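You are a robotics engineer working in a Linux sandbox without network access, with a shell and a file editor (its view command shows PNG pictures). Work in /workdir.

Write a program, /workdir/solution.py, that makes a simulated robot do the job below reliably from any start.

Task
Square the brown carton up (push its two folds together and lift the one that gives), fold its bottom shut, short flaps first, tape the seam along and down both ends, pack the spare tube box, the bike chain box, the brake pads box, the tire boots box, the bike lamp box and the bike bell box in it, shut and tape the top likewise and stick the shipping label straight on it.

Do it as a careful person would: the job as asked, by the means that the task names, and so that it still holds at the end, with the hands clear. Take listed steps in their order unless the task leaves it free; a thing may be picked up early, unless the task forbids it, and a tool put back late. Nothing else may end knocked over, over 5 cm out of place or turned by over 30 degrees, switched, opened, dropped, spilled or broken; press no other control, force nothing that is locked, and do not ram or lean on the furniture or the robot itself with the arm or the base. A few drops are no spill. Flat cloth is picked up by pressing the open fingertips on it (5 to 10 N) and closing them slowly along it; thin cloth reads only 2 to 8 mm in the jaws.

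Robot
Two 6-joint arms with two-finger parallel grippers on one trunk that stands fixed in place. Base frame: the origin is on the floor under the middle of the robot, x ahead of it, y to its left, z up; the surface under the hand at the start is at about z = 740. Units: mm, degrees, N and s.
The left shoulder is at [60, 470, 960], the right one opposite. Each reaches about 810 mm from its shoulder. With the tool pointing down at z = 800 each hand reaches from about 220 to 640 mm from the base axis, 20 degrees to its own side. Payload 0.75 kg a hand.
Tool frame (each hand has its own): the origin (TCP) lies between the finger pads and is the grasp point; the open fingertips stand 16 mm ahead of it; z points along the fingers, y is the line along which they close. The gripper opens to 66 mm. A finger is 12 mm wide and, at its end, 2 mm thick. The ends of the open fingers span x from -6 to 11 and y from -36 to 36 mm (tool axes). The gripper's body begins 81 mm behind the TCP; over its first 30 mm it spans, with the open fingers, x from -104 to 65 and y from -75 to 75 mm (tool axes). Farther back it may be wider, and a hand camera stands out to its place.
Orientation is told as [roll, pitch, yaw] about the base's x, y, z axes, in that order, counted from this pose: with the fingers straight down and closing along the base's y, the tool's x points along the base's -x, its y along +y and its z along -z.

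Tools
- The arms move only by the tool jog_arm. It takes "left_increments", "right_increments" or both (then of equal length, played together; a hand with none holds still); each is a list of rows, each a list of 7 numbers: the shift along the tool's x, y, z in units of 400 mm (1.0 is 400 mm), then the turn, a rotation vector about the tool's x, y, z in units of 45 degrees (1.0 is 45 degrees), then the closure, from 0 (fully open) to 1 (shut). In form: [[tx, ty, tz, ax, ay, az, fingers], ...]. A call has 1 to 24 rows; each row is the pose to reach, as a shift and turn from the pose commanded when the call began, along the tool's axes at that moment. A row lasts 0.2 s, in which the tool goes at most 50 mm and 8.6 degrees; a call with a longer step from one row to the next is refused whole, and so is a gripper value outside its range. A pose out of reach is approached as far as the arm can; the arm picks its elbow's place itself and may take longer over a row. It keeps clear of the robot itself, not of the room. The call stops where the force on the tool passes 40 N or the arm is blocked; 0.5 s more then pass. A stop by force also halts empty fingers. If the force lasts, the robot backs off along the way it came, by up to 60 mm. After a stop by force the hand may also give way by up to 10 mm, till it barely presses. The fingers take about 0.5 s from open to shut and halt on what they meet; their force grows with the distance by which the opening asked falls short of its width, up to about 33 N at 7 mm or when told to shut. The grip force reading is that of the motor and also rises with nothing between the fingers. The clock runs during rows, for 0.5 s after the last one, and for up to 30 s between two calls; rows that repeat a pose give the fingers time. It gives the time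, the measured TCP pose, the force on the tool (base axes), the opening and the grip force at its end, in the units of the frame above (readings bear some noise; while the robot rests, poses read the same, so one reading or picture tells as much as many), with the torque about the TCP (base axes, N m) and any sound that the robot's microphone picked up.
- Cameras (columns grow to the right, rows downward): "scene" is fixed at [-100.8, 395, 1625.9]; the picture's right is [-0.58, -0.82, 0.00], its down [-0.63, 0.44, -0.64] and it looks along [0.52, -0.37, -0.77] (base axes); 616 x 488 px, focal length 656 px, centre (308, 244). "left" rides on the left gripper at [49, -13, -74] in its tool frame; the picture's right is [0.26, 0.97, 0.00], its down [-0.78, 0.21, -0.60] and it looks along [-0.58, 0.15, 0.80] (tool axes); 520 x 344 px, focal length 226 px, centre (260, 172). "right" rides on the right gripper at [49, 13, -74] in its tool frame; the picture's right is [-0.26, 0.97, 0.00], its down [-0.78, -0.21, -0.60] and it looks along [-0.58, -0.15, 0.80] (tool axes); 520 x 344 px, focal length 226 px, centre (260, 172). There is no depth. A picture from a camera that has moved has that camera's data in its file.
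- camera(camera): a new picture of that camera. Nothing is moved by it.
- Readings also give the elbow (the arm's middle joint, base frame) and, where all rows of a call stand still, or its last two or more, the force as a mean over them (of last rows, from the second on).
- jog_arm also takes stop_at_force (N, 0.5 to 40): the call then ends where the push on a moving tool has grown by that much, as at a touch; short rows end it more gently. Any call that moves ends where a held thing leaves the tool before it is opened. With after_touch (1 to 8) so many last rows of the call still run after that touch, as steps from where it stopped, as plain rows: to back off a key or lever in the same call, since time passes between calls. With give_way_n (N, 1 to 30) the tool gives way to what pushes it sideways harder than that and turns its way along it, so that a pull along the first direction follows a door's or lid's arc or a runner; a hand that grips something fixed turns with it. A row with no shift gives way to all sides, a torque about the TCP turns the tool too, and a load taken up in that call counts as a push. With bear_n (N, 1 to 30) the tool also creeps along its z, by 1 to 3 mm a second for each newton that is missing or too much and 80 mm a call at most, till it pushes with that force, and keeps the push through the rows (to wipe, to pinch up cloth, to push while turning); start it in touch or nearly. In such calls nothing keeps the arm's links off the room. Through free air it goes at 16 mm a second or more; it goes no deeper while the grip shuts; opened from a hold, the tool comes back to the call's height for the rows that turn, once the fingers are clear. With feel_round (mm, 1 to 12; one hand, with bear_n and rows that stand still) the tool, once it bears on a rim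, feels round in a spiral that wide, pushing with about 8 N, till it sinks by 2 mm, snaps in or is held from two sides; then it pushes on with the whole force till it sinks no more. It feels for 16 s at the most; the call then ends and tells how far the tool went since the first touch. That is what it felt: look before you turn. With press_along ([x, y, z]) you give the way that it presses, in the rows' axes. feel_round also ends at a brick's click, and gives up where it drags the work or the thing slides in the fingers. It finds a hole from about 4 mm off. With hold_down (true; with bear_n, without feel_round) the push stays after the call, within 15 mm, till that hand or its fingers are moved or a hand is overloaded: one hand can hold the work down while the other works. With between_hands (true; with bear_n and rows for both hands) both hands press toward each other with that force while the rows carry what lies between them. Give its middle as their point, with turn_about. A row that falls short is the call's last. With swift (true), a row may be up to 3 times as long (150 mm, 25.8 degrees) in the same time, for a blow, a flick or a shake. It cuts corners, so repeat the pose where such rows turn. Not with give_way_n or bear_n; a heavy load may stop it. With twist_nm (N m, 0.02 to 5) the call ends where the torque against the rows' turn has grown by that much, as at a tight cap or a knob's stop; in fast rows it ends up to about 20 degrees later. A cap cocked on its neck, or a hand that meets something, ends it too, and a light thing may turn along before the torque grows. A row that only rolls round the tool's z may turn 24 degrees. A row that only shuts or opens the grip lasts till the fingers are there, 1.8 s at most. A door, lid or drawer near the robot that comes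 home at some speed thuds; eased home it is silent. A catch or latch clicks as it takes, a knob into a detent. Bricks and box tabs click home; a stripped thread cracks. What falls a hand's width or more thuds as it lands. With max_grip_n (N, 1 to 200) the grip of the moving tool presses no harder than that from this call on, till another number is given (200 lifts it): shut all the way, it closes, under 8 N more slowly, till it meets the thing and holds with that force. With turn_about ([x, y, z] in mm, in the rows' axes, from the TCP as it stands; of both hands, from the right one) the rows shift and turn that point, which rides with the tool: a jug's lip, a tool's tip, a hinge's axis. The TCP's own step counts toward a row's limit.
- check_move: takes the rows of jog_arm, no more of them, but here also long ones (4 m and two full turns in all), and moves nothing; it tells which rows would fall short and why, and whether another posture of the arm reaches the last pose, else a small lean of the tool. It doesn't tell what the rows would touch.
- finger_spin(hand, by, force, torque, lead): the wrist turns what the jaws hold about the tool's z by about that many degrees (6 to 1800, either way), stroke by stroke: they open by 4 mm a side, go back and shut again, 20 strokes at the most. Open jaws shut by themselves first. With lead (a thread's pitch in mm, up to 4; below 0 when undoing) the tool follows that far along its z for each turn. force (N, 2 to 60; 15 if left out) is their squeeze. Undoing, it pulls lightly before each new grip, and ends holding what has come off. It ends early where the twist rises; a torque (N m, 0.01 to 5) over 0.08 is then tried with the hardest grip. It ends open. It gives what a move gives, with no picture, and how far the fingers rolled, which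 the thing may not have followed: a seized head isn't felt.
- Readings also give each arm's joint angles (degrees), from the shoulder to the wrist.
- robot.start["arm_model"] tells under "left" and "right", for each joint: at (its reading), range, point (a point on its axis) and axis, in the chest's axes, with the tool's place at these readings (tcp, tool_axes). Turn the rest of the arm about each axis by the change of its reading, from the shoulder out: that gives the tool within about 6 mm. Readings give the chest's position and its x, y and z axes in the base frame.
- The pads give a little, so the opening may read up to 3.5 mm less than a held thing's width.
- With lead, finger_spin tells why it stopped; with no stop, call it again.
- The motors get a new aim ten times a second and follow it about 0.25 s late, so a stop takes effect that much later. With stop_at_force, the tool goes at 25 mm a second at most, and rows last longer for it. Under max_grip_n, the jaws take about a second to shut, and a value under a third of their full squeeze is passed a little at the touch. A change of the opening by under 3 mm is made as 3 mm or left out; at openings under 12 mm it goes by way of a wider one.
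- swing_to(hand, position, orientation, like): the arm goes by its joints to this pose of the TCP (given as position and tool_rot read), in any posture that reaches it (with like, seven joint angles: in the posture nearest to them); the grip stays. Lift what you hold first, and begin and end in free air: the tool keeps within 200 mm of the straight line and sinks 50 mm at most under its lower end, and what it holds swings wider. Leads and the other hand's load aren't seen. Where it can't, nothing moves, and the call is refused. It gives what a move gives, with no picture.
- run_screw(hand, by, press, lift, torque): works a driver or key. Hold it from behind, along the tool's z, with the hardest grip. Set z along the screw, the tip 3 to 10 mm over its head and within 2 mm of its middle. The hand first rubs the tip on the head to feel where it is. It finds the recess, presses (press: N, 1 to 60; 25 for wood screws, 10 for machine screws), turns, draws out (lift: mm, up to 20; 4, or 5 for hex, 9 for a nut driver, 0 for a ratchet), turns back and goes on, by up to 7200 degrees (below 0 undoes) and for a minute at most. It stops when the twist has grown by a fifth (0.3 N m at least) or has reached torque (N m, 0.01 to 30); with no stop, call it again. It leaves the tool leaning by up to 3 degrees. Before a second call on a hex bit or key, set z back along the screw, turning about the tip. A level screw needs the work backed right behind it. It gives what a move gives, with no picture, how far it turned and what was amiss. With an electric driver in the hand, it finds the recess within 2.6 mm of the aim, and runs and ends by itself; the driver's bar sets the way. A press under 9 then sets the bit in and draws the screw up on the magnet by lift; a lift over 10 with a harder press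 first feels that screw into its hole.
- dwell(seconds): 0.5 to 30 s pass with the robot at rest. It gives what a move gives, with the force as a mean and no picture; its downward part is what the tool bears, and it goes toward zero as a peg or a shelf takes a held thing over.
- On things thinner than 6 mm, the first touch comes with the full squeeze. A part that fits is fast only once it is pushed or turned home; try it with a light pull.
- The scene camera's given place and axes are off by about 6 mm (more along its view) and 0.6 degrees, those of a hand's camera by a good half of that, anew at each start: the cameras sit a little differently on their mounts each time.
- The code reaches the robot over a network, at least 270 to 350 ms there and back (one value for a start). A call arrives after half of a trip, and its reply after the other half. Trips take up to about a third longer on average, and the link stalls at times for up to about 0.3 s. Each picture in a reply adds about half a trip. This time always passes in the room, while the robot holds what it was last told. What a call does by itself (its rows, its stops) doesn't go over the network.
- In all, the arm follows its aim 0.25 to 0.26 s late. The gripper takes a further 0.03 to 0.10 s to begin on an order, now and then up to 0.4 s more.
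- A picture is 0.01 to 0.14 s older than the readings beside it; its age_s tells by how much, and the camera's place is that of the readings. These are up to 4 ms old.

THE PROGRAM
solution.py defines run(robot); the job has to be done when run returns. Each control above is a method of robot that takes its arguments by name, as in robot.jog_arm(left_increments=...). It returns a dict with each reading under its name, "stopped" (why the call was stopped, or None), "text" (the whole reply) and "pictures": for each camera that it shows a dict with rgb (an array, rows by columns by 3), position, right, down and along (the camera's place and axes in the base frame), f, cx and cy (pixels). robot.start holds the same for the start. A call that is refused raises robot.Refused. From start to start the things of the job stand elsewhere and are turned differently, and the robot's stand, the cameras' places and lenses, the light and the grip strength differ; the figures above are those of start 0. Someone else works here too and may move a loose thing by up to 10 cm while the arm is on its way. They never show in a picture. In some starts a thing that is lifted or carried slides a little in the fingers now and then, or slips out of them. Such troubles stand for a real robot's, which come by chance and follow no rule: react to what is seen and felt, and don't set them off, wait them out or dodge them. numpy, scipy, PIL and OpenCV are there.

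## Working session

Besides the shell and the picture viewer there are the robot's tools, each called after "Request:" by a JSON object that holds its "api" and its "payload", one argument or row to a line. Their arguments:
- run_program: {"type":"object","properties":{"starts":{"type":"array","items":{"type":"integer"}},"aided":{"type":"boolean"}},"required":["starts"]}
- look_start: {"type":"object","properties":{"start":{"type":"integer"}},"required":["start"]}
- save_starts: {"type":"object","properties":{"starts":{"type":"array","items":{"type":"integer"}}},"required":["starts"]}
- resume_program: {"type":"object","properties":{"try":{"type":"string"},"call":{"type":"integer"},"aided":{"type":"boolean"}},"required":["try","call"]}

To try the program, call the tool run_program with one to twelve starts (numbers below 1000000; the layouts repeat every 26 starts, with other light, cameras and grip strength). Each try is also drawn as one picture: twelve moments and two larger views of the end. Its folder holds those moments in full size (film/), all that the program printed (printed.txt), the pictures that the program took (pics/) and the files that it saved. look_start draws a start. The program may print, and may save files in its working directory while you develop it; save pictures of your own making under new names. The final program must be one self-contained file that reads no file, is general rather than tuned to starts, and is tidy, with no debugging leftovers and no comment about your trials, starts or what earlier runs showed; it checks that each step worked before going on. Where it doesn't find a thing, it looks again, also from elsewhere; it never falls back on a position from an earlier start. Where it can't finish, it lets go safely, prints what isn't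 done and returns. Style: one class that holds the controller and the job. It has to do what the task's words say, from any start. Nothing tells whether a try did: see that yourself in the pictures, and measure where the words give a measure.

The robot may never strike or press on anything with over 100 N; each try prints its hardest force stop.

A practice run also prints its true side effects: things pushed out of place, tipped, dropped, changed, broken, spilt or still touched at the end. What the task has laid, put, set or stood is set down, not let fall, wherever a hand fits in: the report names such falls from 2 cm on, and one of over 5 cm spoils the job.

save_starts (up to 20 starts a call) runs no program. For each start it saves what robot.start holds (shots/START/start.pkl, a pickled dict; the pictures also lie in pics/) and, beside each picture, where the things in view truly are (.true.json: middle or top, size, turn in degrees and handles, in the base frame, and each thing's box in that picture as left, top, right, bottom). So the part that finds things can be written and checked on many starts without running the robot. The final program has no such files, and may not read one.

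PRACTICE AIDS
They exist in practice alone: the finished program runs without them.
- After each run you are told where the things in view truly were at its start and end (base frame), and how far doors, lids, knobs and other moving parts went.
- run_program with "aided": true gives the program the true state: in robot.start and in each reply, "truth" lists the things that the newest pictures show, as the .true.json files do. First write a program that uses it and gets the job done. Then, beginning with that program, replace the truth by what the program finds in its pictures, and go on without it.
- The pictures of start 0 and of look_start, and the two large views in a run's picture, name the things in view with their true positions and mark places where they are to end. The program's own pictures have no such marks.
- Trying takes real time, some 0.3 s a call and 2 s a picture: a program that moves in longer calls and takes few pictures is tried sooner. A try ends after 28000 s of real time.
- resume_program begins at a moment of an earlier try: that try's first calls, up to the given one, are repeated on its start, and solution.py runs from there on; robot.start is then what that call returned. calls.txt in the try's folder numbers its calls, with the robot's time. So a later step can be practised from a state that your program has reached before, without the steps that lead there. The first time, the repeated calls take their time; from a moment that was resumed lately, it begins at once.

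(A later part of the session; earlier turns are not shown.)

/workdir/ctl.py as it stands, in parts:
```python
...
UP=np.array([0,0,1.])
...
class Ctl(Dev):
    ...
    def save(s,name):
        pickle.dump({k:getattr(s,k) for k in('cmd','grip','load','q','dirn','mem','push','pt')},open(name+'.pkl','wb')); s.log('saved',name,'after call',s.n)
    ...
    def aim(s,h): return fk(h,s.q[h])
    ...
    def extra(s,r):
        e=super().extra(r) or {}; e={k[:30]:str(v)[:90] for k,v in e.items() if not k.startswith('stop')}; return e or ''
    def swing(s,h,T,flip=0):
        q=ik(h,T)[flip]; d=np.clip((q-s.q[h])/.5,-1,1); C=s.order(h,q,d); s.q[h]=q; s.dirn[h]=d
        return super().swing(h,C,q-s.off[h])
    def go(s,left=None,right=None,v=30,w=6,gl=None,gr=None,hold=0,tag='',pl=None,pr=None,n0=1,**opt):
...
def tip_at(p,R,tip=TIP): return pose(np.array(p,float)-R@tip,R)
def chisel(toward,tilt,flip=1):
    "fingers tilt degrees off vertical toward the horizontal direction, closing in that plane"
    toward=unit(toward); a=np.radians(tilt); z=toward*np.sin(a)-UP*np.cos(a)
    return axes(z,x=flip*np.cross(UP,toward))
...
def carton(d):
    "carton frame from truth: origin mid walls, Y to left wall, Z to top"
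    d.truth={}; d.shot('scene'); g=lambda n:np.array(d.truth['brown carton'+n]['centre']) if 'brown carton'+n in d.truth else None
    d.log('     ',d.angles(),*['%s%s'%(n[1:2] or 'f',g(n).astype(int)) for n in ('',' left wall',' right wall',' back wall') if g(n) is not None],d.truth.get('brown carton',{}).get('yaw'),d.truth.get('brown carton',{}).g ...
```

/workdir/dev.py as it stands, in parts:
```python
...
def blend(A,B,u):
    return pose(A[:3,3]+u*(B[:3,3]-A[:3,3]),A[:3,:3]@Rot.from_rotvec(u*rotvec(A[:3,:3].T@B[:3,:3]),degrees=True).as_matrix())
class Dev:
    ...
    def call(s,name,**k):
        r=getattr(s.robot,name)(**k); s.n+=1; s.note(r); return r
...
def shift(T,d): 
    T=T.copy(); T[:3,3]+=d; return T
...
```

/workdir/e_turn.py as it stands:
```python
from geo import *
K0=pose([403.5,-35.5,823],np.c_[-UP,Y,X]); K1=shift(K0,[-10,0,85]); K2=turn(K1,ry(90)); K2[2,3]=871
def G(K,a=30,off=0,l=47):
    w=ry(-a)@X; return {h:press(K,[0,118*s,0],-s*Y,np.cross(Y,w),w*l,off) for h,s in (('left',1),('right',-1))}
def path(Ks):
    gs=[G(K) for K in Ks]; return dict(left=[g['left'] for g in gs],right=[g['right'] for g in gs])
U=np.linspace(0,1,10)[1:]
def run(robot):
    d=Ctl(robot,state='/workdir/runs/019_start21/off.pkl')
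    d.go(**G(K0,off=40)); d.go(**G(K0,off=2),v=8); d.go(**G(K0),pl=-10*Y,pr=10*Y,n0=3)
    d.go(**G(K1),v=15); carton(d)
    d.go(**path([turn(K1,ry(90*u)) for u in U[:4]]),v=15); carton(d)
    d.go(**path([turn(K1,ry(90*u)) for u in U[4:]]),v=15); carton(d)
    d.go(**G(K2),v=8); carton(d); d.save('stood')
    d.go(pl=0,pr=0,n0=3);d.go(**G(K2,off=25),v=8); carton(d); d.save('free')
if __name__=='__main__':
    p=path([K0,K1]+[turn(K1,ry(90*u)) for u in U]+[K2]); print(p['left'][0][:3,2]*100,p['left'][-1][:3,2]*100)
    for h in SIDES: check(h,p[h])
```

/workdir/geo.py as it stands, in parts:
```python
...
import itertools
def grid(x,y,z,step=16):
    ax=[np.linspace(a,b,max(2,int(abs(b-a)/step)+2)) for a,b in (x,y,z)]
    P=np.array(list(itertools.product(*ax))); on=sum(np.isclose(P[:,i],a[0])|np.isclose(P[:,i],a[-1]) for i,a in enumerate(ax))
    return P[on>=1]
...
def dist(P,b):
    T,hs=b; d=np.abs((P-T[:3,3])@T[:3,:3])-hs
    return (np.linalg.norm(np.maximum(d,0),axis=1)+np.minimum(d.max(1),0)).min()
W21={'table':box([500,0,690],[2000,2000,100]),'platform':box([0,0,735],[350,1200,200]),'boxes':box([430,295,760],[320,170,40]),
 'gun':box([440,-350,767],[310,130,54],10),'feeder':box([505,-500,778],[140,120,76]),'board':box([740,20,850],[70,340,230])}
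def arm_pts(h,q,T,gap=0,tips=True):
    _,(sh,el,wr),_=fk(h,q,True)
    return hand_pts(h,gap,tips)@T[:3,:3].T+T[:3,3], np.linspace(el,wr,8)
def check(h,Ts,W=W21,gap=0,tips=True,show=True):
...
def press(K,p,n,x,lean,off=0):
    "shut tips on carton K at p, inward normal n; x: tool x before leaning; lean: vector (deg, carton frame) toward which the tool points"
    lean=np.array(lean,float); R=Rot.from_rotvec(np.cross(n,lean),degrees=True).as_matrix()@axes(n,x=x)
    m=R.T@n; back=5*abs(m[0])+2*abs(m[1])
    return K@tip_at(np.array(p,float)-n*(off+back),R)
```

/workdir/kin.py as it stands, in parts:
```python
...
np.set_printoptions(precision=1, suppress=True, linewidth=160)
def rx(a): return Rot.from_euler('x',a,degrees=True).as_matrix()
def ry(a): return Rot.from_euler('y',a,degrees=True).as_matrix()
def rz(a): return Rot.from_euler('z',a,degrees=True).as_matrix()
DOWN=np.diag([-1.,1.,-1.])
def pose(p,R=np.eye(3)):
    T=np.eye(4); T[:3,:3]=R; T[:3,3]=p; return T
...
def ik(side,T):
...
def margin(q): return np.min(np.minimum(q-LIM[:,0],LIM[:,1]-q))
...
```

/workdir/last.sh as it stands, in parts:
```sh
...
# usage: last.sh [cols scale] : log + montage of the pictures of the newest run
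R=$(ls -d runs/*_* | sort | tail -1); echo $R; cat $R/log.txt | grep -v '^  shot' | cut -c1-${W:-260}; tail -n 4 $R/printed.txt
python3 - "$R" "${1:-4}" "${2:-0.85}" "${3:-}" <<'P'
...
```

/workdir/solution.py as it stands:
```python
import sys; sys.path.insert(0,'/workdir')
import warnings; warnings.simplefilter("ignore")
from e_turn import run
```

```bash
cd /workdir && cat >> geo.py <<'E'
def flap_frame(S,side,ang):
    "side: outward direction in S; frame at the hinge: x along flap, z outer normal"
    o=np.array(side,float); long=abs(o[0])>.5; a=np.radians(ang)
    x=UP*np.cos(a)-o*np.sin(a); z=o*np.cos(a)+UP*np.sin(a)
    return S@pose(o*(81.5 if long else 116.5)-UP*(0 if long else 3.5),np.c_[x,np.cross(z,x),z])
def carton_boxes(S,short=0,long=0,solid=False,low=80):
    W={}
    for n,o in (('f',X),('k',-X),('l',Y),('r',-Y)):
        lg=n in 'fk'; a=long if lg else short; hw=116 if lg else 80
        W['w'+n]=(flap_frame(S,o,0)@pose([-(101+low)/2,0,0]),np.array([(101+low)/2,hw,1.5]))
        if a is not None: W['f'+n]=(flap_frame(S,o,a)@pose([40,0,0]),np.array([40,hw,1.5]))
    return W
def on_flap(S,side,ang,r,R,along=0,off=0):
    F=flap_frame(S,side,ang); n=F[:3,2]; m=R.T@n
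    return tip_at((F@[r,along,1.5+off+5*abs(m[0])+2*abs(m[1]),1])[:3],R)
E
sed -i 's/def grid(x,y,z,step=16)/def grid(x,y,z,step=8)/' geo.py
cat > e_flap.py <<'E'
from geo import *
S=pose([395,-36,921.5])
def R(h,ang,side=14):
    s=1 if h=='left' else -1
    return ry(side)@chisel(-s*Y,np.interp(ang,[0,90,135],[55,30,15]),-s)
def P(h,ang,r=35,off=0):
    s=1 if h=='left' else -1
    return on_flap(S,s*Y,ang,r,R(h,ang),along=ALONG*s,off=off)
ALONG=15
def both(angs,**k): return {h:[P(h,a,**k) for a in angs] for h in SIDES}
def run(robot):
    d=Ctl(robot,state='/workdir/runs/029_start21/free.pkl')
    d.go(left=shift(d.aim('left'),[0,30,60]),right=shift(d.aim('right'),[0,-30,60]))
    for h in SIDES: d.swing(h,P(h,0,off=60),FL[h])
    d.go(**both([0],off=5),v=10); d.go(**both(range(0,91,10)),v=6); carton(d)
    d.go(**both(range(100,141,10)),v=6); carton(d)
    for t in (0,30,30,60):
        for k in range(t//30): d.call('dwell',seconds=30)
        d.go(**both([120,100,80,60]),v=8); carton(d); d.go(**both([80,100,120,135]),v=8)
    d.go(**both([120,100,80,60]),v=8); d.go(**{h:shift(d.aim(h),[0,0,100]) for h in SIDES}); carton(d); d.save('short')
FL={'left':0,'right':0}
if __name__=='__main__':
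    for h in SIDES:
        print(P(h,135)[:3,:3]*100,P(h,135)[:3,3])
        check(h,[P(h,a) for a in range(0,141,10)],carton_boxes(S,None,0),tips=False)
E
python3 e_flap.py
```

```text
[[-97.   -6.3 -23.4]
 [  0.   96.6 -25.9]
 [ 24.2 -25.1 -93.7]] [417.6  57.  910.2]
left 0 margin 28 J3min 57 |J5|min 59 step 4 [28 23 94 65 59  1] [41 41 57 20 81 40] {'ff': (-1, 12), 'wl': (0, 14)}
[[-97.    6.3 -23.4]
 [  0.   96.6  25.9]
 [ 24.2  25.1 -93.7]] [ 417.6 -129.   910.2]
right 0 margin 38 J3min 75 |J5|min 65 step 3 [ 19  18 102  63  65  -5] [35 31 75 20 76 31] {'ff': (-1, 12), 'wr': (0, 14)}
```

```bash
cd /workdir && sed -i 's/side=14/side=-14/' e_flap.py && python3 e_flap.py && sed -i 's/from e_[a-z0-9]* import/from e_flap import/' solution.py && cat solution.py
```

```text
[[-97.    6.3  23.4]
 [  0.   96.6 -25.9]
 [-24.2 -25.1 -93.7]] [410.1  57.  912.1]
left 0 margin 43 J3min 83 |J5|min 34 step 7 [ 32  14 107  74  39 -28] [49 26 83  0 49 48] {'ff': (16, 14), 'fk': (5, 13), 'wl': (1, 14)}
[[-97.   -6.3  23.4]
 [  0.   96.6  25.9]
 [-24.2  25.1 -93.7]] [ 410.1 -129.   912.1]
right 0 margin 52 J3min 98 |J5|min 36 step 6 [ 23   9 115  74  46 -35] [43 17 98  2 43 40] {'ff': (16, 14), 'fk': (5, 13), 'wr': (1, 14)}
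import sys; sys.path.insert(0,'/workdir')
import warnings; warnings.simplefilter("ignore")
from e_flap import run
```

Request:
{"api": "resume_program", "payload": {
  "try": "runs/029_start21",
  "call": 59,
  "aided": true
}}

```text
start 21: the program ran to its end; ended at 281 s after 27 calls; force stops 0; side effects: none; picture: runs/030_start21/film.png
truly, at the start (base frame, mm): brown carton middle [405.0, 35.0, 742.0], turned -90.0 degrees; spare tube box middle [535.0, 345.0, 760.0], turned -4.0 degrees; brown carton inside top [360.0, 35.0, 823.0], turned -90.0 degrees; bike chain box middle [525.0, 240.0, 752.0], turned 3.0 degrees; brake pads box middle [410.0, 350.0, 751.0], turned 5.0 degrees; tire boots box middle [405.0, 245.0, 751.0], turned -6.0 degrees; bike lamp box middle [305.0, 345.0, 757.0], turned -86.0 degrees; bike bell box middle [305.0, 240.0, 759.0], turned -95.0 degrees; shipping label middle [490.0, -500.0, 815.0], turned -90.0 degrees; brown carton back bottom flap middle [314.0, -125.0, 751.0], turned to 0.0 degrees (shut 90.0, open 0.0); brown carton back wall middle [405.0, -125.0, 751.0], turned to 178.0 degrees (shut 90.0, open 0.0); brown carton front bottom flap middle [314.0, 35.0, 742.0], turned to 0.0 degrees (shut 90.0, open 0.0); brown carton left bottom flap middle [318.0, 70.0, 748.0], turned to 0.0 degrees (shut 90.0, open 0.0); brown carton back top flap middle [496.0, -125.0, 751.0], turned to 0.0 degrees (shut 90.0, open 0.0); brown carton left wall middle [405.0, 70.0, 748.0], turned to 2.0 degrees (shut 90.0, open 0.0); brown carton front top flap middle [496.0, 35.0, 742.0], turned to 0.0 degrees (shut 90.0, open 0.0)
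truly, at the end (base frame, mm): brown carton middle [306.0, 3.0, 871.0], turned -88.0 degrees; spare tube box middle [535.0, 345.0, 760.0], turned -4.0 degrees; brown carton inside top [388.0, 5.0, 916.0], turned -88.0 degrees; bike chain box middle [525.0, 240.0, 752.0], turned 3.0 degrees; brake pads box middle [410.0, 350.0, 751.0], turned 5.0 degrees; tire boots box middle [406.0, 246.0, 751.0], turned -5.0 degrees; bike bell box middle [305.0, 240.0, 759.0], turned -95.0 degrees; shipping label middle [490.0, -500.0, 815.0], turned -90.0 degrees; brown carton right bottom flap middle [391.0, -114.0, 959.0], turned to 1.4 degrees (shut 90.0, open 0.0); brown carton left bottom flap middle [385.0, 81.0, 935.0], turned to 66.0 degrees (shut 90.0, open 0.0); brown carton back bottom flap middle [470.0, 1.0, 963.0], turned to 0.0 degrees (shut 90.0, open 0.0); brown carton front bottom flap middle [305.0, 3.0, 963.0], turned to -1.4 degrees (shut 90.0, open 0.0); brown carton right wall middle [392.0, -115.0, 871.0], turned to 87.6 degrees (shut 90.0, open 0.0); brown carton left wall middle [385.0, 119.0, 871.0], turned to 87.6 degrees (shut 90.0, open 0.0); brown carton back wall middle [470.0, 1.0, 871.0], turned to 92.4 degrees (shut 90.0, open 0.0); brown carton right top flap middle [391.0, -115.0, 784.0], turned to -0.0 degrees (shut 90.0, open 0.0)
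truly, parts that move: brown carton back bottom flap turns from 90 (shut) to 0 (open) degrees: 0 at the start, 0 to 0 on the way, 0 at the end; brown carton back wall turns from 90 (shut) to 0 (open) degrees: 178 at the start, 86.5 to 178 on the way, 92.4 at the end; brown carton front bottom flap turns from 90 (shut) to 0 (open) degrees: 0 at the start, -7 to 0 on the way, -1.4 at the end; brown carton left bottom flap turns from 90 (shut) to 0 (open) degrees: 0 at the start, 0 to 110.2 on the way, 66 at the end; brown carton back top flap turns from 90 (shut) to 0 (open) degrees: 0 at the start, 0 to 0 on the way, 0 at the end; brown carton left wall turns from 90 (shut) to 0 (open) degrees: 2 at the start, 2 to 93.5 on the way, 87.6 at the end; brown carton front top flap turns from 90 (shut) to 0 (open) degrees: 0 at the start, 0 to 0 on the way, 0 at the end; brown carton left top flap turns from 90 (shut) to 0 (open) degrees: 0 at the start, 0 to 0 on the way, 0 at the end
```

```bash
cd /workdir && ./last.sh 4 0.8
```

```text
runs/030_start21
#1    l p[394 138 930] e[ 0 -1 -1] F[12 -5 -3] | r p[ 393 -210 930] e[ 0 0 -1] F[12 4 -4]
#2 t121.4 swing  
     l p[411 143 953] e[1 0 0] F[ 9 -4 -2]
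#3 t123.4 swing  
     r p[ 410 -214  954] e[0 1 1] F[10  2 -1]
#4    l p[410 89 952] e[ 0 1 -1] F[-7 5 0] | r p[ 409 -160 951] e[-1 0 -2] F[-7 -4 0]
#5    l p[442 70 935] e[31 25 13] F[-4 17 11] | r p[ 436 -149 922] e[ 25 -31 1] F[ -8 -21 4]
      kbf=0 kw=97 fbf=-4 lbf=47 lw=82 rbf=7 rtf=0 rw=82 f[325 -18 871] l[405  89 871] r[ 407 -144  871] b[487 -37 871] -90.0 90
#7    l p[444 69 932] e[33 15 38] F[-4 14 22] | r p[ 435 -151 906] e[ 24 -24 12] F[ -7 -19 14]
      kbf=0 kw=97 fbf=-7 lbf=55 ltf=0 lw=82 rbf=8 rtf=0 rw=82 f[327 -19 871] l[407  89 871] r[ 410 -145  871] b[490 -37 871] -89.0 90
#9    l p[422 61 943] e[12 9 5] F[ 9 -3 4] | r p[ 417 -133 934] e[ 7 -9 -4] F[ 9 2 -3]
      kbf=0 kw=93 fbf=-1 lbf=65 lw=86 rbf=1 rtf=0 rw=86 f[309 -15 878] l[387 100 871] r[ 395 -134  885] b[473 -19 878] -88.0 90
#11    l p[416 53 901] e[6 0 5] F[-4 7 1] | r p[ 416 -126 907] e[ 6 -2 10] F[-6 -8 10]
#13    l p[410 50 939] e[ 0 -1 1] F[ 8 -8 -1] | r p[ 410 -124 937] e[ 0 -1 -1] F[ 9 7 -2]
      kbf=0 kw=92 fbf=-1 lbf=76 lw=87 rbf=1 rtf=0 rw=87 f[305   3 871] l[383 118 871] r[ 390 -115  871] b[468   1 871] -88.0 90
#15    l p[411 51 900] e[ 1 -2 4] F[-5 6 1] | r p[ 412 -120 907] e[ 2 4 11] F[-5 -5 10]
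#17    l p[410 51 938] e[0 0 0] F[ 8 -7 -1] | r p[ 410 -124 938] e[1 0 0] F[ 8 7 -2]
      kbf=0 kw=92 fbf=-1 lbf=76 lw=87 rbf=1 rtf=0 rw=87 f[305   3 871] l[384 119 871] r[ 390 -115  871] b[469   1 871] -88.0 90
#19    l p[410 51 900] e[ 0 -2 4] F[-5 7 0] | r p[ 411 -120 907] e[ 1 5 10] F[-6 -7 8]
#22    l p[410 51 937] e[ 0 0 -1] F[ 8 -8 -1] | r p[ 411 -124 939] e[1 0 1] F[ 8 6 -2]
      kbf=0 kw=92 fbf=-1 lbf=77 lw=87 rbf=1 rtf=0 rw=87 f[305   3 871] l[384 119 871] r[ 390 -115  871] b[469   1 871] -88.0 90
#24    l p[411 50 898] e[ 1 -2 2] F[-5 7 1] | r p[ 412 -120 906] e[ 2 5 10] F[-6 -6 8]
#25    l p[411 50 938] e[ 1 -1 0] F[ 8 -7 -1] | r p[ 411 -123 938] e[1 0 0] F[ 8 7 -1]
#26    l p[ 410 51 1035] e[ 0 0 -3] F[ 1 -2 -5] | r p[ 409 -125 1036] e[-1 -1 -2] F[ 0 0 -5]
      kbf=0 kw=92 fbf=-1 lbf=66 lw=87 rbf=1 rtf=0 rw=87 f[306   3 871] l[385 119 871] r[ 392 -115  871] b[470   1 871] -88.0 90
saved short after call 27
```

View /workdir/v/a.png

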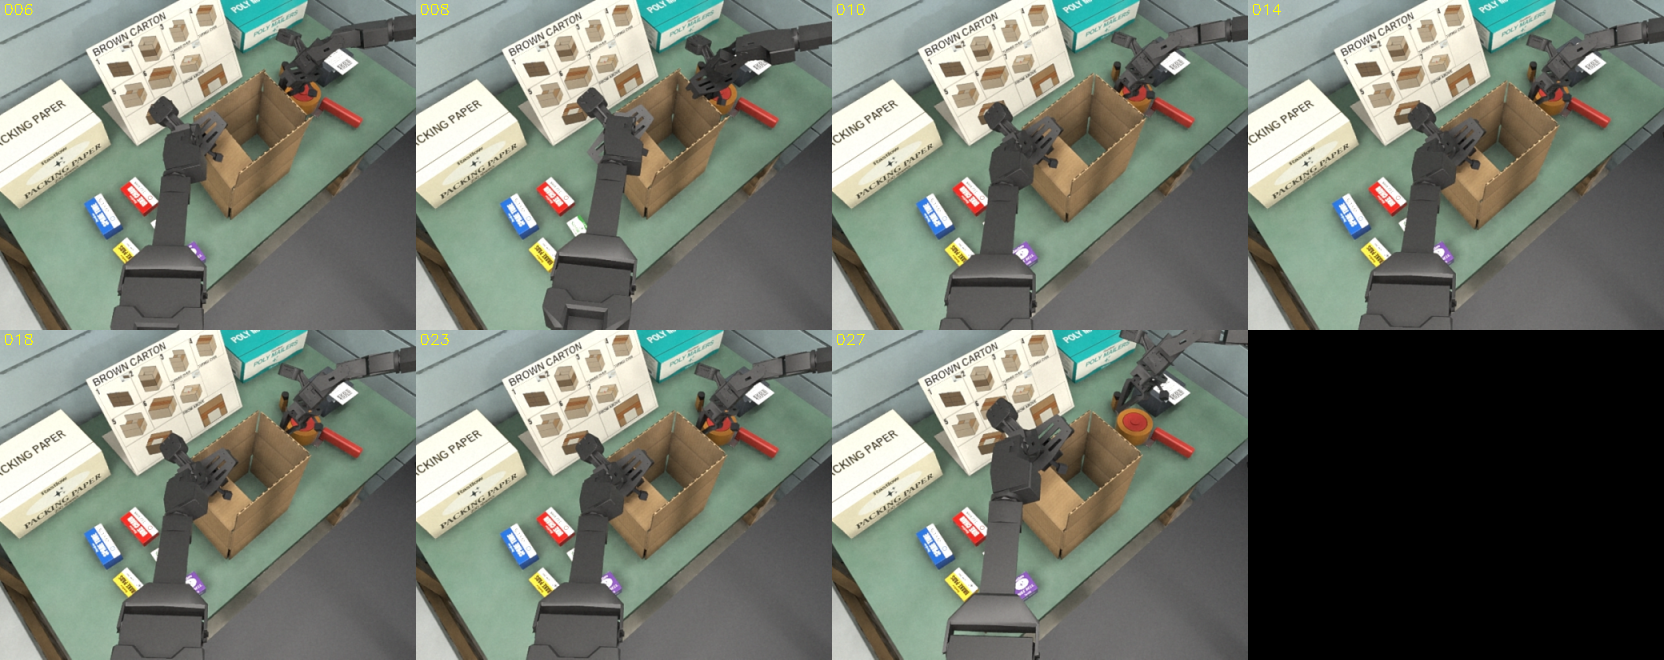

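```bash
cd /workdir && cat > e_flap.py <<'E'
from geo import *
S=pose([395,-36,921.5])
def R(h,ang,side=-14):
    s=1 if h=='left' else -1
    return ry(side)@chisel(-s*Y,np.interp(ang,[0,90,135],[55,30,15]),-s)
def P(h,ang,r=None,off=0):
    s=1 if h=='left' else -1
    return on_flap(S,s*Y,ang,r or np.interp(ang,[60,120],[68,38]),R(h,ang),along=ALONG*s*np.interp(ang,[30,90],[0,1]),off=off)
ALONG=15
def both(angs,**k): return {h:[P(h,a,**k) for a in angs] for h in SIDES}
def run(robot):
    d=Ctl(robot,state='/workdir/runs/029_start21/free.pkl')
    d.go(left=shift(d.aim('left'),[0,30,60]),right=shift(d.aim('right'),[0,-30,60]))
    for h in SIDES: d.swing(h,P(h,0,off=60),FL[h])
    d.go(**both([0],off=5),v=10); d.go(**both(range(0,31,10)),v=6); carton(d); d.go(**both(range(40,91,10)),v=6); carton(d)
    d.go(**both(range(100,141,10)),v=6); carton(d)
    for t in (0,30,30,120):
        for k in range(t//30): d.call('dwell',seconds=30)
        if t: carton(d)
        d.go(**both([120,100,80,60],r=38),v=8); carton(d)
        if t<120: d.go(**both([80,100,120,140],r=38),v=8)
    d.go(**{h:shift(d.aim(h),[0,0,100]) for h in SIDES}); d.call('dwell',seconds=30);carton(d); d.save('short')
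FL={'left':0,'right':0}
if __name__=='__main__':
    for h in SIDES:
        check(h,[P(h,a) for a in range(0,141,10)],carton_boxes(S,None,0),tips=False)
E
python3 e_flap.py
```

```text
left 0 margin 42 J3min 83 |J5|min 35 step 7 [ 34   9 108  69  39 -20] [49 27 83  0 49 48] {'ff': (13, 14), 'fk': (5, 13), 'wl': (0, 14)}
right 0 margin 51 J3min 97 |J5|min 36 step 6 [ 24   3 116  69  47 -28] [43 18 98  2 43 40] {'ff': (13, 14), 'fk': (5, 13), 'wr': (0, 14)}
```

Request:
{"api": "resume_program", "payload": {
  "try": "runs/029_start21",
  "call": 59,
  "aided": true
}}

```text
start 21: the program ran to its end; ended at 375 s after 33 calls; force stops 0; side effects: none; picture: runs/031_start21/film.png
truly, at the start (base frame, mm): brown carton middle [405.0, 35.0, 742.0], turned -90.0 degrees; spare tube box middle [535.0, 345.0, 760.0], turned -4.0 degrees; brown carton inside top [360.0, 35.0, 823.0], turned -90.0 degrees; bike chain box middle [525.0, 240.0, 752.0], turned 3.0 degrees; brake pads box middle [410.0, 350.0, 751.0], turned 5.0 degrees; tire boots box middle [405.0, 245.0, 751.0], turned -6.0 degrees; bike lamp box middle [305.0, 345.0, 757.0], turned -86.0 degrees; bike bell box middle [305.0, 240.0, 759.0], turned -95.0 degrees; shipping label middle [490.0, -500.0, 815.0], turned -90.0 degrees; brown carton back bottom flap middle [314.0, -125.0, 751.0], turned to 0.0 degrees (shut 90.0, open 0.0); brown carton back wall middle [405.0, -125.0, 751.0], turned to 178.0 degrees (shut 90.0, open 0.0); brown carton front bottom flap middle [314.0, 35.0, 742.0], turned to 0.0 degrees (shut 90.0, open 0.0); brown carton left bottom flap middle [318.0, 70.0, 748.0], turned to 0.0 degrees (shut 90.0, open 0.0); brown carton back top flap middle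 [496.0, -125.0, 751.0], turned to 0.0 degrees (shut 90.0, open 0.0); brown carton left wall middle [405.0, 70.0, 748.0], turned to 2.0 degrees (shut 90.0, open 0.0); brown carton front top flap middle [496.0, 35.0, 742.0], turned to 0.0 degrees (shut 90.0, open 0.0)
truly, at the end (base frame, mm): brown carton middle [317.0, -33.0, 871.0], turned -89.0 degrees; spare tube box middle [535.0, 345.0, 760.0], turned -4.0 degrees; brown carton inside top [399.0, -32.0, 916.0], turned -89.0 degrees; bike chain box middle [525.0, 240.0, 752.0], turned 3.0 degrees; brake pads box middle [410.0, 350.0, 751.0], turned 5.0 degrees; tire boots box middle [406.0, 246.0, 751.0], turned -5.0 degrees; bike bell box middle [305.0, 240.0, 759.0], turned -95.0 degrees; shipping label middle [490.0, -500.0, 815.0], turned -90.0 degrees; brown carton right bottom flap middle [401.0, -112.0, 926.0], turned to 78.7 degrees (shut 90.0, open 0.0); brown carton left bottom flap middle [397.0, 42.0, 927.0], turned to 78.0 degrees (shut 90.0, open 0.0); brown carton back bottom flap middle [480.0, -37.0, 963.0], turned to 0.0 degrees (shut 90.0, open 0.0); brown carton front bottom flap middle [317.0, -33.0, 963.0], turned to 0.0 degrees (shut 90.0, open 0.0); brown carton right wall middle [400.0, -152.0, 871.0], turned to 87.9 degrees (shut 90.0, open 0.0); brown carton left wall middle [398.0, 82.0, 871.0], turned to 87.9 degrees (shut 90.0, open 0.0); brown carton back wall middle [480.0, -37.0, 871.0], turned to 92.1 degrees (shut 90.0, open 0.0); brown carton right top flap middle [399.0, -152.0, 784.0], turned to -0.0 degrees (shut 90.0, open 0.0)
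truly, parts that move: brown carton back bottom flap turns from 90 (shut) to 0 (open) degrees: 0 at the start, 0 to 0 on the way, 0 at the end; brown carton back wall turns from 90 (shut) to 0 (open) degrees: 178 at the start, 91.2 to 178 on the way, 92.1 at the end; brown carton front bottom flap turns from 90 (shut) to 0 (open) degrees: 0 at the start, 0 to 0 on the way, 0 at the end; brown carton left bottom flap turns from 90 (shut) to 0 (open) degrees: 0 at the start, 0 to 128.9 on the way, 78 at the end; brown carton back top flap turns from 90 (shut) to 0 (open) degrees: 0 at the start, 0 to 0 on the way, 0 at the end; brown carton left wall turns from 90 (shut) to 0 (open) degrees: 2 at the start, 2 to 88.8 on the way, 87.9 at the end; brown carton front top flap turns from 90 (shut) to 0 (open) degrees: 0 at the start, 0 to 0 on the way, 0 at the end; brown carton right wall turns from 90 (shut) to 0 (open) degrees: 88.8 at the start, 87.9 to 88.8 on the way, 87.9 at the end
```

```bash
cd /workdir && ./last.sh 4 0.8
```

```text
runs/031_start21
#1    l p[394 139 931] e[1 0 0] F[12 -5 -3] | r p[ 393 -210 930] e[-1 0 -1] F[12 4 -4]
#2 t121.4 swing  
     l p[395 143 986] e[0 0 0] F[ 9 -4 -1]
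#3 t123.3 swing  
     r p[ 395 -214  987] e[0 1 1] F[10  2  0]
#4    l p[395 89 985] e[ 0 0 -1] F[-5 5 0] | r p[ 394 -160 985] e[-1 0 -1] F[-7 -4 0]
#5    l p[405 57 979] e[10 8 1] F[-5 10 2] | r p[ 402 -128 977] e[ 7 -8 -1] F[-6 -9 1]
      kbf=0 kw=91 fbf=0 lbf=23 ltf=0 lw=88 rbf=24 rtf=0 rw=88 f[313 -35 871] l[394  81 871] r[ 396 -153  871] b[477 -37 871] -90.0 90
#7    l p[408 23 928] e[-2 -4 6] F[-6 5 2] | r p[409 -95 926] e[-1 4 4] F[-7 -4 3]
      kbf=0 kw=92 fbf=0 lbf=84 lw=88 rbf=85 rtf=0 rw=88 f[316 -33 871] l[397  82 871] r[ 400 -152  871] b[480 -37 871] -89.0 90
#9    l p[406 45 897] e[-4 -7 5] F[-4 4 2] | r p[ 407 -117 895] e[-3 8 4] F[-5 -3 1]
      kbf=0 kw=92 lbf=125 ltf=0 lw=88 rbf=128 rtf=0 rw=88 f[315 -33 871] l[396  82 871] r[ 398 -152  871] b[478 -37 871] -89.0 90
#11    l p[403 47 939] e[ 0 -2 -1] F[ 8 -8 0] | r p[ 404 -121 939] e[2 0 0] F[ 9 7 -1]
      kbf=0 kw=91 fbf=0 lbf=66 ltf=0 lw=88 rbf=67 rw=88 f[315 -33 871] l[396  82 871] r[ 398 -152  871] b[479 -37 871] -90.0 90
#13    l p[410 48 898] e[ 0 -5 7] F[-4 3 2] | r p[ 409 -120 896] e[-1 5 5] F[-5 -4 3]
      kbf=0 kw=92 lbf=125 ltf=0 lw=87 rbf=130 rtf=0 rw=87 f[317 -33 871] l[398  82 871] r[ 400 -152  871] b[480 -37 871] -89.0 90
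#16    l p[403 48 939] e[ 1 -1 0] F[ 8 -8 -1] | r p[ 403 -121 939] e[ 0 0 -1] F[ 9 6 -2]
      kbf=0 kw=92 fbf=0 lbf=75 ltf=0 lw=87 rbf=78 rw=87 f[316 -33 871] l[397  82 871] r[ 399 -152  871] b[480 -37 871] -89.0 90
#18    l p[409 49 897] e[-1 -4 6] F[-5 6 1] | r p[ 409 -120 896] e[-1 4 4] F[-6 -5 4]
      kbf=0 kw=92 lbf=128 ltf=0 lw=87 rbf=130 rtf=0 rw=87 f[317 -33 871] l[398  82 871] r[ 400 -152  871] b[481 -37 871] -89.0 90
#21    l p[403 49 939] e[1 0 0] F[ 9 -8 -1] | r p[ 405 -121 939] e[3 0 0] F[ 8 7 -3]
      kbf=0 kw=92 fbf=0 lbf=77 ltf=0 lw=87 rbf=78 rw=87 f[317 -33 871] l[398  82 871] r[ 400 -152  871] b[480 -37 871] -89.0 90
#23    l p[410 49 897] e[-1 -4 5] F[-5 5 2] | r p[ 409 -120 896] e[-1 4 5] F[-5 -4 2]
      kbf=0 kw=92 lbf=128 ltf=0 lw=87 rbf=129 rtf=0 rw=87 f[317 -33 871] l[398  82 871] r[ 400 -152  871] b[481 -37 871] -90.0 90
#29    l p[403 48 937] e[ 1 -1 -2] F[ 9 -8 -1] | r p[ 404 -121 939] e[1 0 0] F[10 7 -1]
      kbf=0 kw=92 fbf=0 lbf=78 ltf=0 lw=87 rbf=78 rw=87 f[317 -33 871] l[398  82 871] r[ 400 -152  871] b[480 -37 871] -89.0 90
#31    l p[ 403 49 1040] e[1 0 1] F[ 1 -2 -5] | r p[ 404 -122 1037] e[ 2 0 -2] F[ 2 2 -5]
      kbf=0 kw=92 fbf=0 lbf=78 lw=87 rbf=78 rtf=0 rw=87 f[317 -33 871] l[398  82 871] r[ 400 -152  871] b[480 -37 871] -89.0 90
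saved short after call 33
```

```bash
cd /workdir
python3 - <<'E'
import re
s=open('kin.py').read()
s=s.replace("def rx(a): return Rot.from_euler('x',a,degrees=True).as_matrix()","import math\ndef cs(a): a=math.radians(a); return math.cos(a),math.sin(a)\ndef rx(a): c,s=cs(a); return np.array([[1,0,0],[0,c,-s],[0,s,c]])")
s=s.replace("def ry(a): return Rot.from_euler('y',a,degrees=True).as_matrix()","def ry(a): c,s=cs(a); return np.array([[c,0,s],[0,1,0],[-s,0,c]])")
s=s.replace("def rz(a): return Rot.from_euler('z',a,degrees=True).as_matrix()","def rz(a): c,s=cs(a); return np.array([[c,-s,0],[s,c,0],[0,0,1]])")
open('kin.py','w').write(s)
E
cat >> geo.py <<'E'
import functools
hand_pts=functools.lru_cache(None)(hand_pts)
def trace(h,Ts,q):
    Q=[]
    for T in Ts:
        c=ik(h,T)
        if not c: return None
        q=min([q+(k-q+180)%360-180 for k in c],key=lambda k:np.abs(k-q).sum()); Q.append(q)
    return np.array(Q)
def kscore(Q):
    step=np.abs(np.diff(Q,axis=0)).max() if len(Q)>1 else 0
    return min(min(margin(q) for q in Q)-5,Q[:,2].min()-20,np.abs(Q[:,4]).min()-8,(40-step))
def best(h,cands,W={},gap=0,tips=False,q0=None,cap=25,show=3,extra=None):
    "cands: {key: path}; returns key, flip"
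    out=[]
    for k,Ts in cands.items():
        for flip,q in enumerate(ik(h,Ts[0])):
            if q0 is not None: q=q0
            Q=trace(h,Ts,q)
            if Q is not None: out.append([kscore(Q),k,flip,Q])
            if q0 is not None: break
    out.sort(key=lambda o:-o[0]); res=[]
    for ks,k,flip,Q in out:
        if ks<0 and res or len(res)>=show and min(ks,cap)+1<sorted(r[0] for r in res)[-show]: break
        worst=(99,'',0)
        for i,(q,T) in enumerate(zip(Q,cands[k])):
            P,A=arm_pts(h,q,T,gap,tips)
            if extra is not None: P=np.vstack([P,extra@T[:3,:3].T+T[:3,3]])
            for n,b in W.items(): worst=min(worst,(min(dist(P,b),dist(A,b)-32),n,i))
        res.append((min(ks,2*worst[0],cap)+ks/100,k,flip,ks,worst,Q))
    res.sort(key=lambda r:-r[0])
    for r in res[:show]: print(h,'score %.0f'%r[0],r[1],'flip',r[2],'kin %.0f'%r[3],'clear %.0f %s %d'%r[4],r[5][0].astype(int),r[5][-1].astype(int))
    return (res[0][1],res[0][2]) if res else print(h,'nothing')
def squeeze(S,o,a,f,depth=40,off=0,lean=47):
    "shut tips on the wall with outward direction o in S, leaning down turned by a"
    o=np.array(o,float); w=-UP*np.cos(np.radians(a))+np.cross(UP,-o)*np.sin(np.radians(a))
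    return press(S,o*(83 if abs(o[0])>.5 else 118)-UP*depth,-o,f*np.cross(o,w),w*lean,off)
E
cat > e_yaw.py <<'E'
from geo import *
S0=pose([398.5,-35,921.5],rz(1)); S1=pose([395,-30,921.5],rz(45)); S2=pose([395,-30,921.5],rz(90))
def plan(h,Sa,Sb,o):
    Ss=[blend(Sa,Sb,u) for u in np.linspace(0,1,7)]
    C={(a,f):[squeeze(Sa,o,a,f,off=40)]+[squeeze(S,o,a,f) for S in Ss]+[squeeze(Sb,o,a,f,off=40)] for a in range(-90,91,15) for f in (1,-1)}
    k,flip=best(h,C,W21); return C[k],flip
def yaw(d,Sa,Sb,o):
    P={h:plan(h,Sa,Sb,o*s) for h,s in (('left',1),('right',-1))}
    for h in SIDES: d.swing(h,shift(P[h][0][0],[0,0,60]),P[h][1])
    n=Sa[:3,:3]@o
    d.go(**{h:P[h][0][0] for h in SIDES}); d.go(**{h:P[h][0][1] for h in SIDES},v=6); d.go(pl=-4*n,pr=4*n,n0=2)
    n=Sb[:3,:3]@o
    d.go(**{h:P[h][0][2:-1] for h in SIDES},pl=-4*n,pr=4*n,v=8,w=3); d.go(pl=0,pr=0,n0=2); d.go(**{h:P[h][0][-1] for h in SIDES},v=10)
    d.go(**{h:shift(P[h][0][-1],[0,0,140]) for h in SIDES}); carton(d)
def run(robot):
    d=Ctl(robot,state='/workdir/runs/031_start21/short.pkl')
    d.go(left=shift(d.aim('left'),[0,100,0]),right=shift(d.aim('right'),[0,-100,0]))
    yaw(d,S0,S1,Y); yaw(d,S1,S2,X); d.save('yawed')
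if __name__=='__main__':
    for h,s in (('left',1),('right',-1)): plan(h,S0,S1,Y*s); plan(h,S1,S2,X*s)
E
time python3 e_yaw.py; sed -i 's/from e_[a-z0-9]* import/from e_yaw import/' solution.py
```

```text
left score 23 (-45, 1) flip 0 kin 22 clear 54 boxes 0 [23 39 83 57 82 21] [ 45  11 135 119  36   0]
left score 19 (60, 1) flip 1 kin 19 clear 25 platform 8 [ 45  16 135  -1 -41  22] [ 86  27 113  99 -69 -19]
left score 18 (-45, -1) flip 1 kin 17 clear 61 platform 8 [  23   38   84 -122  -82   21] [ 46  10 134 -60 -34   0]
left score 21 (75, 1) flip 1 kin 21 clear 69 boxes 0 [ 25  43  90 -79 -63  56] [ 51  25 132   8 -57   7]
left score 19 (60, 1) flip 1 kin 18 clear 89 boxes 8 [ 26  41  86 -94 -58  79] [ 48  19 131   2 -38  20]
left score 17 (90, 1) flip 1 kin 16 clear 44 platform 7 [ 25  48  90 -68 -72  37] [ 52  33 132   9 -76  -2]
right score 22 (-75, -1) flip 1 kin 22 clear 49 gun 8 [ 33  21 146 -12 -66  13] [ 14  42  92 -86 -71  56]
right score 21 (-60, -1) flip 1 kin 21 clear 71 gun 8 [ 31  12 143 -22 -46  30] [ 15  40  88 -99 -66  77]
right score 18 (-45, -1) flip 0 kin 18 clear 83 gun 0 [  28    8  138  134   31 -118] [ 17  40  80  66  67 -79]
right score 25 (45, -1) flip 0 kin 24 clear 45 gun 8 [ 36  11 135 110  40   2] [20 38 86 55 84 18]
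right score 22 (-75, -1) flip 1 kin 22 clear 12 platform 0 [ 84  31 118  91 -78 -20] [ 42  22 142  -1 -63  10]
right score 20 (-60, -1) flip 1 kin 20 clear 33 platform 0 [ 82  23 121  94 -66 -16] [ 40  14 140  -9 -43  25]
real	0m0.637s
user	0m0.735s
sys	0m0.053s
```

Request:
{"api": "resume_program", "payload": {
  "try": "runs/031_start21",
  "call": 92,
  "aided": true
}}

```text
start 21: the program ran to its end; ended at 419 s after 21 calls; force stops 0; side effects: none; picture: runs/032_start21/film.png
truly, at the start (base frame, mm): brown carton middle [405.0, 35.0, 742.0], turned -90.0 degrees; spare tube box middle [535.0, 345.0, 760.0], turned -4.0 degrees; brown carton inside top [360.0, 35.0, 823.0], turned -90.0 degrees; bike chain box middle [525.0, 240.0, 752.0], turned 3.0 degrees; brake pads box middle [410.0, 350.0, 751.0], turned 5.0 degrees; tire boots box middle [405.0, 245.0, 751.0], turned -6.0 degrees; bike lamp box middle [305.0, 345.0, 757.0], turned -86.0 degrees; bike bell box middle [305.0, 240.0, 759.0], turned -95.0 degrees; shipping label middle [490.0, -500.0, 815.0], turned -90.0 degrees; brown carton back bottom flap middle [314.0, -125.0, 751.0], turned to 0.0 degrees (shut 90.0, open 0.0); brown carton back wall middle [405.0, -125.0, 751.0], turned to 178.0 degrees (shut 90.0, open 0.0); brown carton front bottom flap middle [314.0, 35.0, 742.0], turned to 0.0 degrees (shut 90.0, open 0.0); brown carton left bottom flap middle [318.0, 70.0, 748.0], turned to 0.0 degrees (shut 90.0, open 0.0); brown carton back top flap middle [496.0, -125.0, 751.0], turned to 0.0 degrees (shut 90.0, open 0.0); brown carton left wall middle [405.0, 70.0, 748.0], turned to 2.0 degrees (shut 90.0, open 0.0); brown carton front top flap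 middle [496.0, 35.0, 742.0], turned to 0.0 degrees (shut 90.0, open 0.0)
truly, at the end (base frame, mm): brown carton middle [391.0, -112.0, 871.0], turned -3.0 degrees; spare tube box middle [535.0, 345.0, 760.0], turned -4.0 degrees; brown carton inside top [394.0, -30.0, 916.0], turned -3.0 degrees; bike chain box middle [525.0, 240.0, 752.0], turned 3.0 degrees; brake pads box middle [410.0, 350.0, 751.0], turned 5.0 degrees; tire boots box middle [406.0, 246.0, 751.0], turned -5.0 degrees; bike lamp box middle [305.0, 345.0, 757.0], turned -86.0 degrees; bike bell box middle [305.0, 240.0, 759.0], turned -95.0 degrees; shipping label middle [490.0, -500.0, 815.0], turned -90.0 degrees; brown carton back bottom flap middle [405.0, 51.0, 963.0], turned to -0.1 degrees (shut 90.0, open 0.0); brown carton front bottom flap middle [391.0, -112.0, 963.0], turned to 0.0 degrees (shut 90.0, open 0.0); brown carton back wall middle [405.0, 51.0, 871.0], turned to 92.5 degrees (shut 90.0, open 0.0); brown carton left bottom flap middle [321.0, -28.0, 927.0], turned to 77.9 degrees (shut 90.0, open 0.0); brown carton right bottom flap middle [475.0, -32.0, 926.0], turned to 78.6 degrees (shut 90.0, open 0.0); brown carton left wall middle [281.0, -25.0, 871.0], turned to 87.5 degrees (shut 90.0, open 0.0); brown carton back top flap middle [405.0, 51.0, 780.0], turned to 1.1 degrees (shut 90.0, open 0.0)
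truly, parts that move: brown carton back bottom flap turns from 90 (shut) to 0 (open) degrees: 0 at the start, -0.1 to 0 on the way, -0.1 at the end; brown carton back wall turns from 90 (shut) to 0 (open) degrees: 178 at the start, 91.2 to 178 on the way, 92.5 at the end; brown carton front bottom flap turns from 90 (shut) to 0 (open) degrees: 0 at the start, 0 to 0 on the way, 0 at the end; brown carton left bottom flap turns from 90 (shut) to 0 (open) degrees: 0 at the start, 0 to 128.9 on the way, 77.9 at the end; brown carton back top flap turns from 90 (shut) to 0 (open) degrees: 0 at the start, 0 to 1.2 on the way, 1.1 at the end; brown carton left wall turns from 90 (shut) to 0 (open) degrees: 2 at the start, 2 to 88.8 on the way, 87.5 at the end; brown carton front top flap turns from 90 (shut) to 0 (open) degrees: 0 at the start, 0 to 1.1 on the way, 1 at the end; brown carton right wall turns from 90 (shut) to 0 (open) degrees: 88.8 at the start, 87.5 to 88.8 on the way, 87.5 at the end
left score 23 (-45, 1) flip 0 kin 22 clear 54 boxes 0 [23 39 83 57 82 21] [ 45  11 135 119  36   0]
left score 19 (60, 1) flip 1 kin 19 clear 25 platform 8 [ 45  16 135  -1 -41  22] [ 86  27 113  99 -69 -19]
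left score 18 (-45, -1) flip 1 kin 17 clear 61 platform 8 [  23   38   84 -122  -82   21] [ 46  10 134 -60 -34   0]
right score 22 (-75, -1) flip 1 kin 22 clear 49 gun 8 [ 33  21 146 -12 -66  13] [ 14  42  92 -86 -71  56]
right score 21 (-60, -1) flip 1 kin 21 clear 71 gun 8 [ 31  12 143 -22 -46  30] [ 15  40  88 -99 -66  77]
right score 18 (-45, -1) flip 0 kin 18 clear 83 gun 0 [  28    8  138  134   31 -118] [ 17  40  80  66  67 -79]
left score 21 (75, 1) flip 1 kin 21 clear 69 boxes 0 [ 25  43  90 -79 -63  56] [ 51  25 132   8 -57   7]
left score 19 (60, 1) flip 1 kin 18 clear 89 boxes 8 [ 26  41  86 -94 -58  79] [ 48  19 131   2 -38  20]
left score 17 (90, 1) flip 1 kin 16 clear 44 platform 7 [ 25  48  90 -68 -72  37] [ 52  33 132   9 -76  -2]
right score 25 (45, -1) flip 0 kin 24 clear 45 gun 8 [ 36  11 135 110  40   2] [20 38 86 55 84 18]
right score 22 (-75, -1) flip 1 kin 22 clear 12 platform 0 [ 84  31 118  91 -78 -20] [ 42  22 142  -1 -63  10]
right score 20 (-60, -1) flip 1 kin 20 clear 33 platform 0 [ 82  23 121  94 -66 -16] [ 40  14 140  -9 -43  25]
```

```bash
cd /workdir && ./last.sh 4 0.8
```

```text
runs/032_start21
#1    l p[ 403 148 1040] e[ 0 -1 0] F[ 8 -5 2] | r p[ 403 -221 1040] e[0 0 0] F[9 4 2]
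#2 t377.9 swing  
     l p[396 125 942] e[0 0 0] F[-9  4  0]
#3 t381.1 swing  
     r p[ 401 -195  939] e[ 0  0 -2] F[2 1 5]
#4    l p[397 124 884] e[1 0 2] F[ 1 -1 2] | r p[ 400 -195 880] e[-1 -1 -1] F[-4 -3 4]
#5    l p[397 85 883] e[1 0 1] F[-9 6 3] | r p[ 400 -156 878] e[-1 -2 -3] F[-4 -5 3]
#6    l p[397 83 882] e[ 1 -1 1] F[-2 5 2] | r p[ 399 -154 879] e[-1 0 -3] F[-4 -8 6]
#7    l p[310 56 881] e[-1 1 -1] F[ 4 -2 1] | r p[ 478 -114 880] e[-1 0 -1] F[-5 -5 3]
#8    l p[310 56 880] e[ 0 1 -1] F[ 4 -2 -5] | r p[ 478 -115 880] e[-1 -1 -1] F[-6 -2 2]
#9    l p[281 82 882] e[-1 0 1] F[ 5 -6 -5] | r p[ 506 -143 881] e[-1 -1 0] F[-8 -2 3]
#10    l p[ 281 83 1021] e[-1 0 0] F[ 0 -1 -5] | r p[ 507 -143 1020] e[-1 -1 -2] F[ 1 0 -5]
      kbf=0 kw=92 fbf=0 lbf=77 lw=87 rbf=78 rw=87 f[334 -84 871] l[313  54 871] r[ 477 -113  871] b[455  26 871] -45.0 90
#12 t399.6 swing  
     l p[482  57 942] e[-1 -1  0] F[-6  2  2]
#13 t404.3 swing  
     r p[ 307 -117  943] e[0 1 2] F[ 8  6 -3]
#14    l p[484 58 883] e[1 0 2] F[-6 3 4] | r p[ 307 -117 882] e[0 1 0] F[1 1 4]
#15    l p[457 32 880] e[ 2 2 -2] F[10 -5 -6] | r p[335 -90 880] e[ 0 0 -2] F[-5 -5 2]
#16    l p[454 29 879] e[ 0 0 -2] F[12 -2 -1] | r p[335 -89 880] e[ 0 1 -2] F[-5 -5 3]
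#17    l p[394 54 881] e[-1 -1 0] F[ 4 -2 -3] | r p[ 393 -114 882] e[-2 0 1] F[-11 -8 1]
#18    l p[394 54 883] e[-1 0 1] F[ 4 -5 -5] | r p[ 394 -114 881] e[-1 0 0] F[-4 -2 2]
#19    l p[394 94 881] e[-1 0 -1] F[ 4 -5 -7] | r p[ 394 -155 879] e[-1 -1 -2] F[ 8 4 -5]
#20    l p[ 395 95 1019] e[ 0 0 -2] F[ 0 -1 -6] | r p[ 396 -155 1021] e[1 0 0] F[ 0 0 -5]
      kbf=0 kw=92 fbf=0 lbf=77 lw=87 rbf=78 rw=87 f[ 391 -112  871] l[281 -25 871] r[514 -35 871] b[405  51 871] -3.0 90
saved yawed after call 21
left score 17 (90, 1) flip 1 kin 16 clear 44 platform 7 [ 25  48  90 -68 -72  37] [ 52  33 132   9 -76  -2]
right score 25 (45, -1) flip 0 kin 24 clear 45 gun 8 [ 36  11 135 110  40   2] [20 38 86 55 84 18]
right score 22 (-75, -1) flip 1 kin 22 clear 12 platform 0 [ 84  31 118  91 -78 -20] [ 42  22 142  -1 -63  10]
right score 20 (-60, -1) flip 1 kin 20 clear 33 platform 0 [ 82  23 121  94 -66 -16] [ 40  14 140  -9 -43  25]
```

```bash
cd /workdir && cat > e_long.py <<'E'
from geo import *
S=pose([398,-30,921.5],rz(87.5))
def P(h,ang,off=0,f=None):
    s=1 if h=='left' else -1; o=S[:3,:3]@X*s
    return on_flap(S,s*X,ang,np.interp(ang,[50,90],[68,50]),chisel(-o,np.interp(ang,[0,90],[58,45]),f or -s),off=off)
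def push(h,ang,M=.3):
    s=1 if h=='left' else -1
    return -flap_frame(S,s*X,ang)[:3,2]*M*min(1,ang/45)/np.interp(ang,[50,90],[68,50])*1000
def run(robot):
    d=Ctl(robot,state='/workdir/runs/032_start21/yawed.pkl')
    for h in SIDES:
        k,flip=best(h,{0:[P(h,a) for a in range(0,91,10)]},W21,show=1); d.swing(h,P(h,0,off=50),flip)
    d.go(**{h:P(h,0,off=4) for h in SIDES},v=10)
    for a in (10,20,30,45,60,75,90):
        d.go(**{h:P(h,a) for h in SIDES},pl=push('left',a),pr=push('right',a),v=6)
        if a in(10,30,60,90): carton(d)
    d.call('dwell',seconds=30); d.save('long90')
    d.go(**{h:[P(h,a) for a in (75,60,45)] for h in SIDES},pl=0,pr=0,v=8); d.go(**{h:P(h,45,off=60) for h in SIDES}); carton(d); d.save('long')
E
sed -i 's/from e_[a-z0-9]* import/from e_long import/' solution.py; sed -i 's/; tail -n 4 $R\/printed.txt/; grep -A9 Traceback $R\/printed.txt | tail -n 6/' last.sh; sed -i 's/for r in res\[:show\]: print/for r in res[:show]*(not os.path.exists("log.txt")): print/' geo.py
```

```text
(no output)
```

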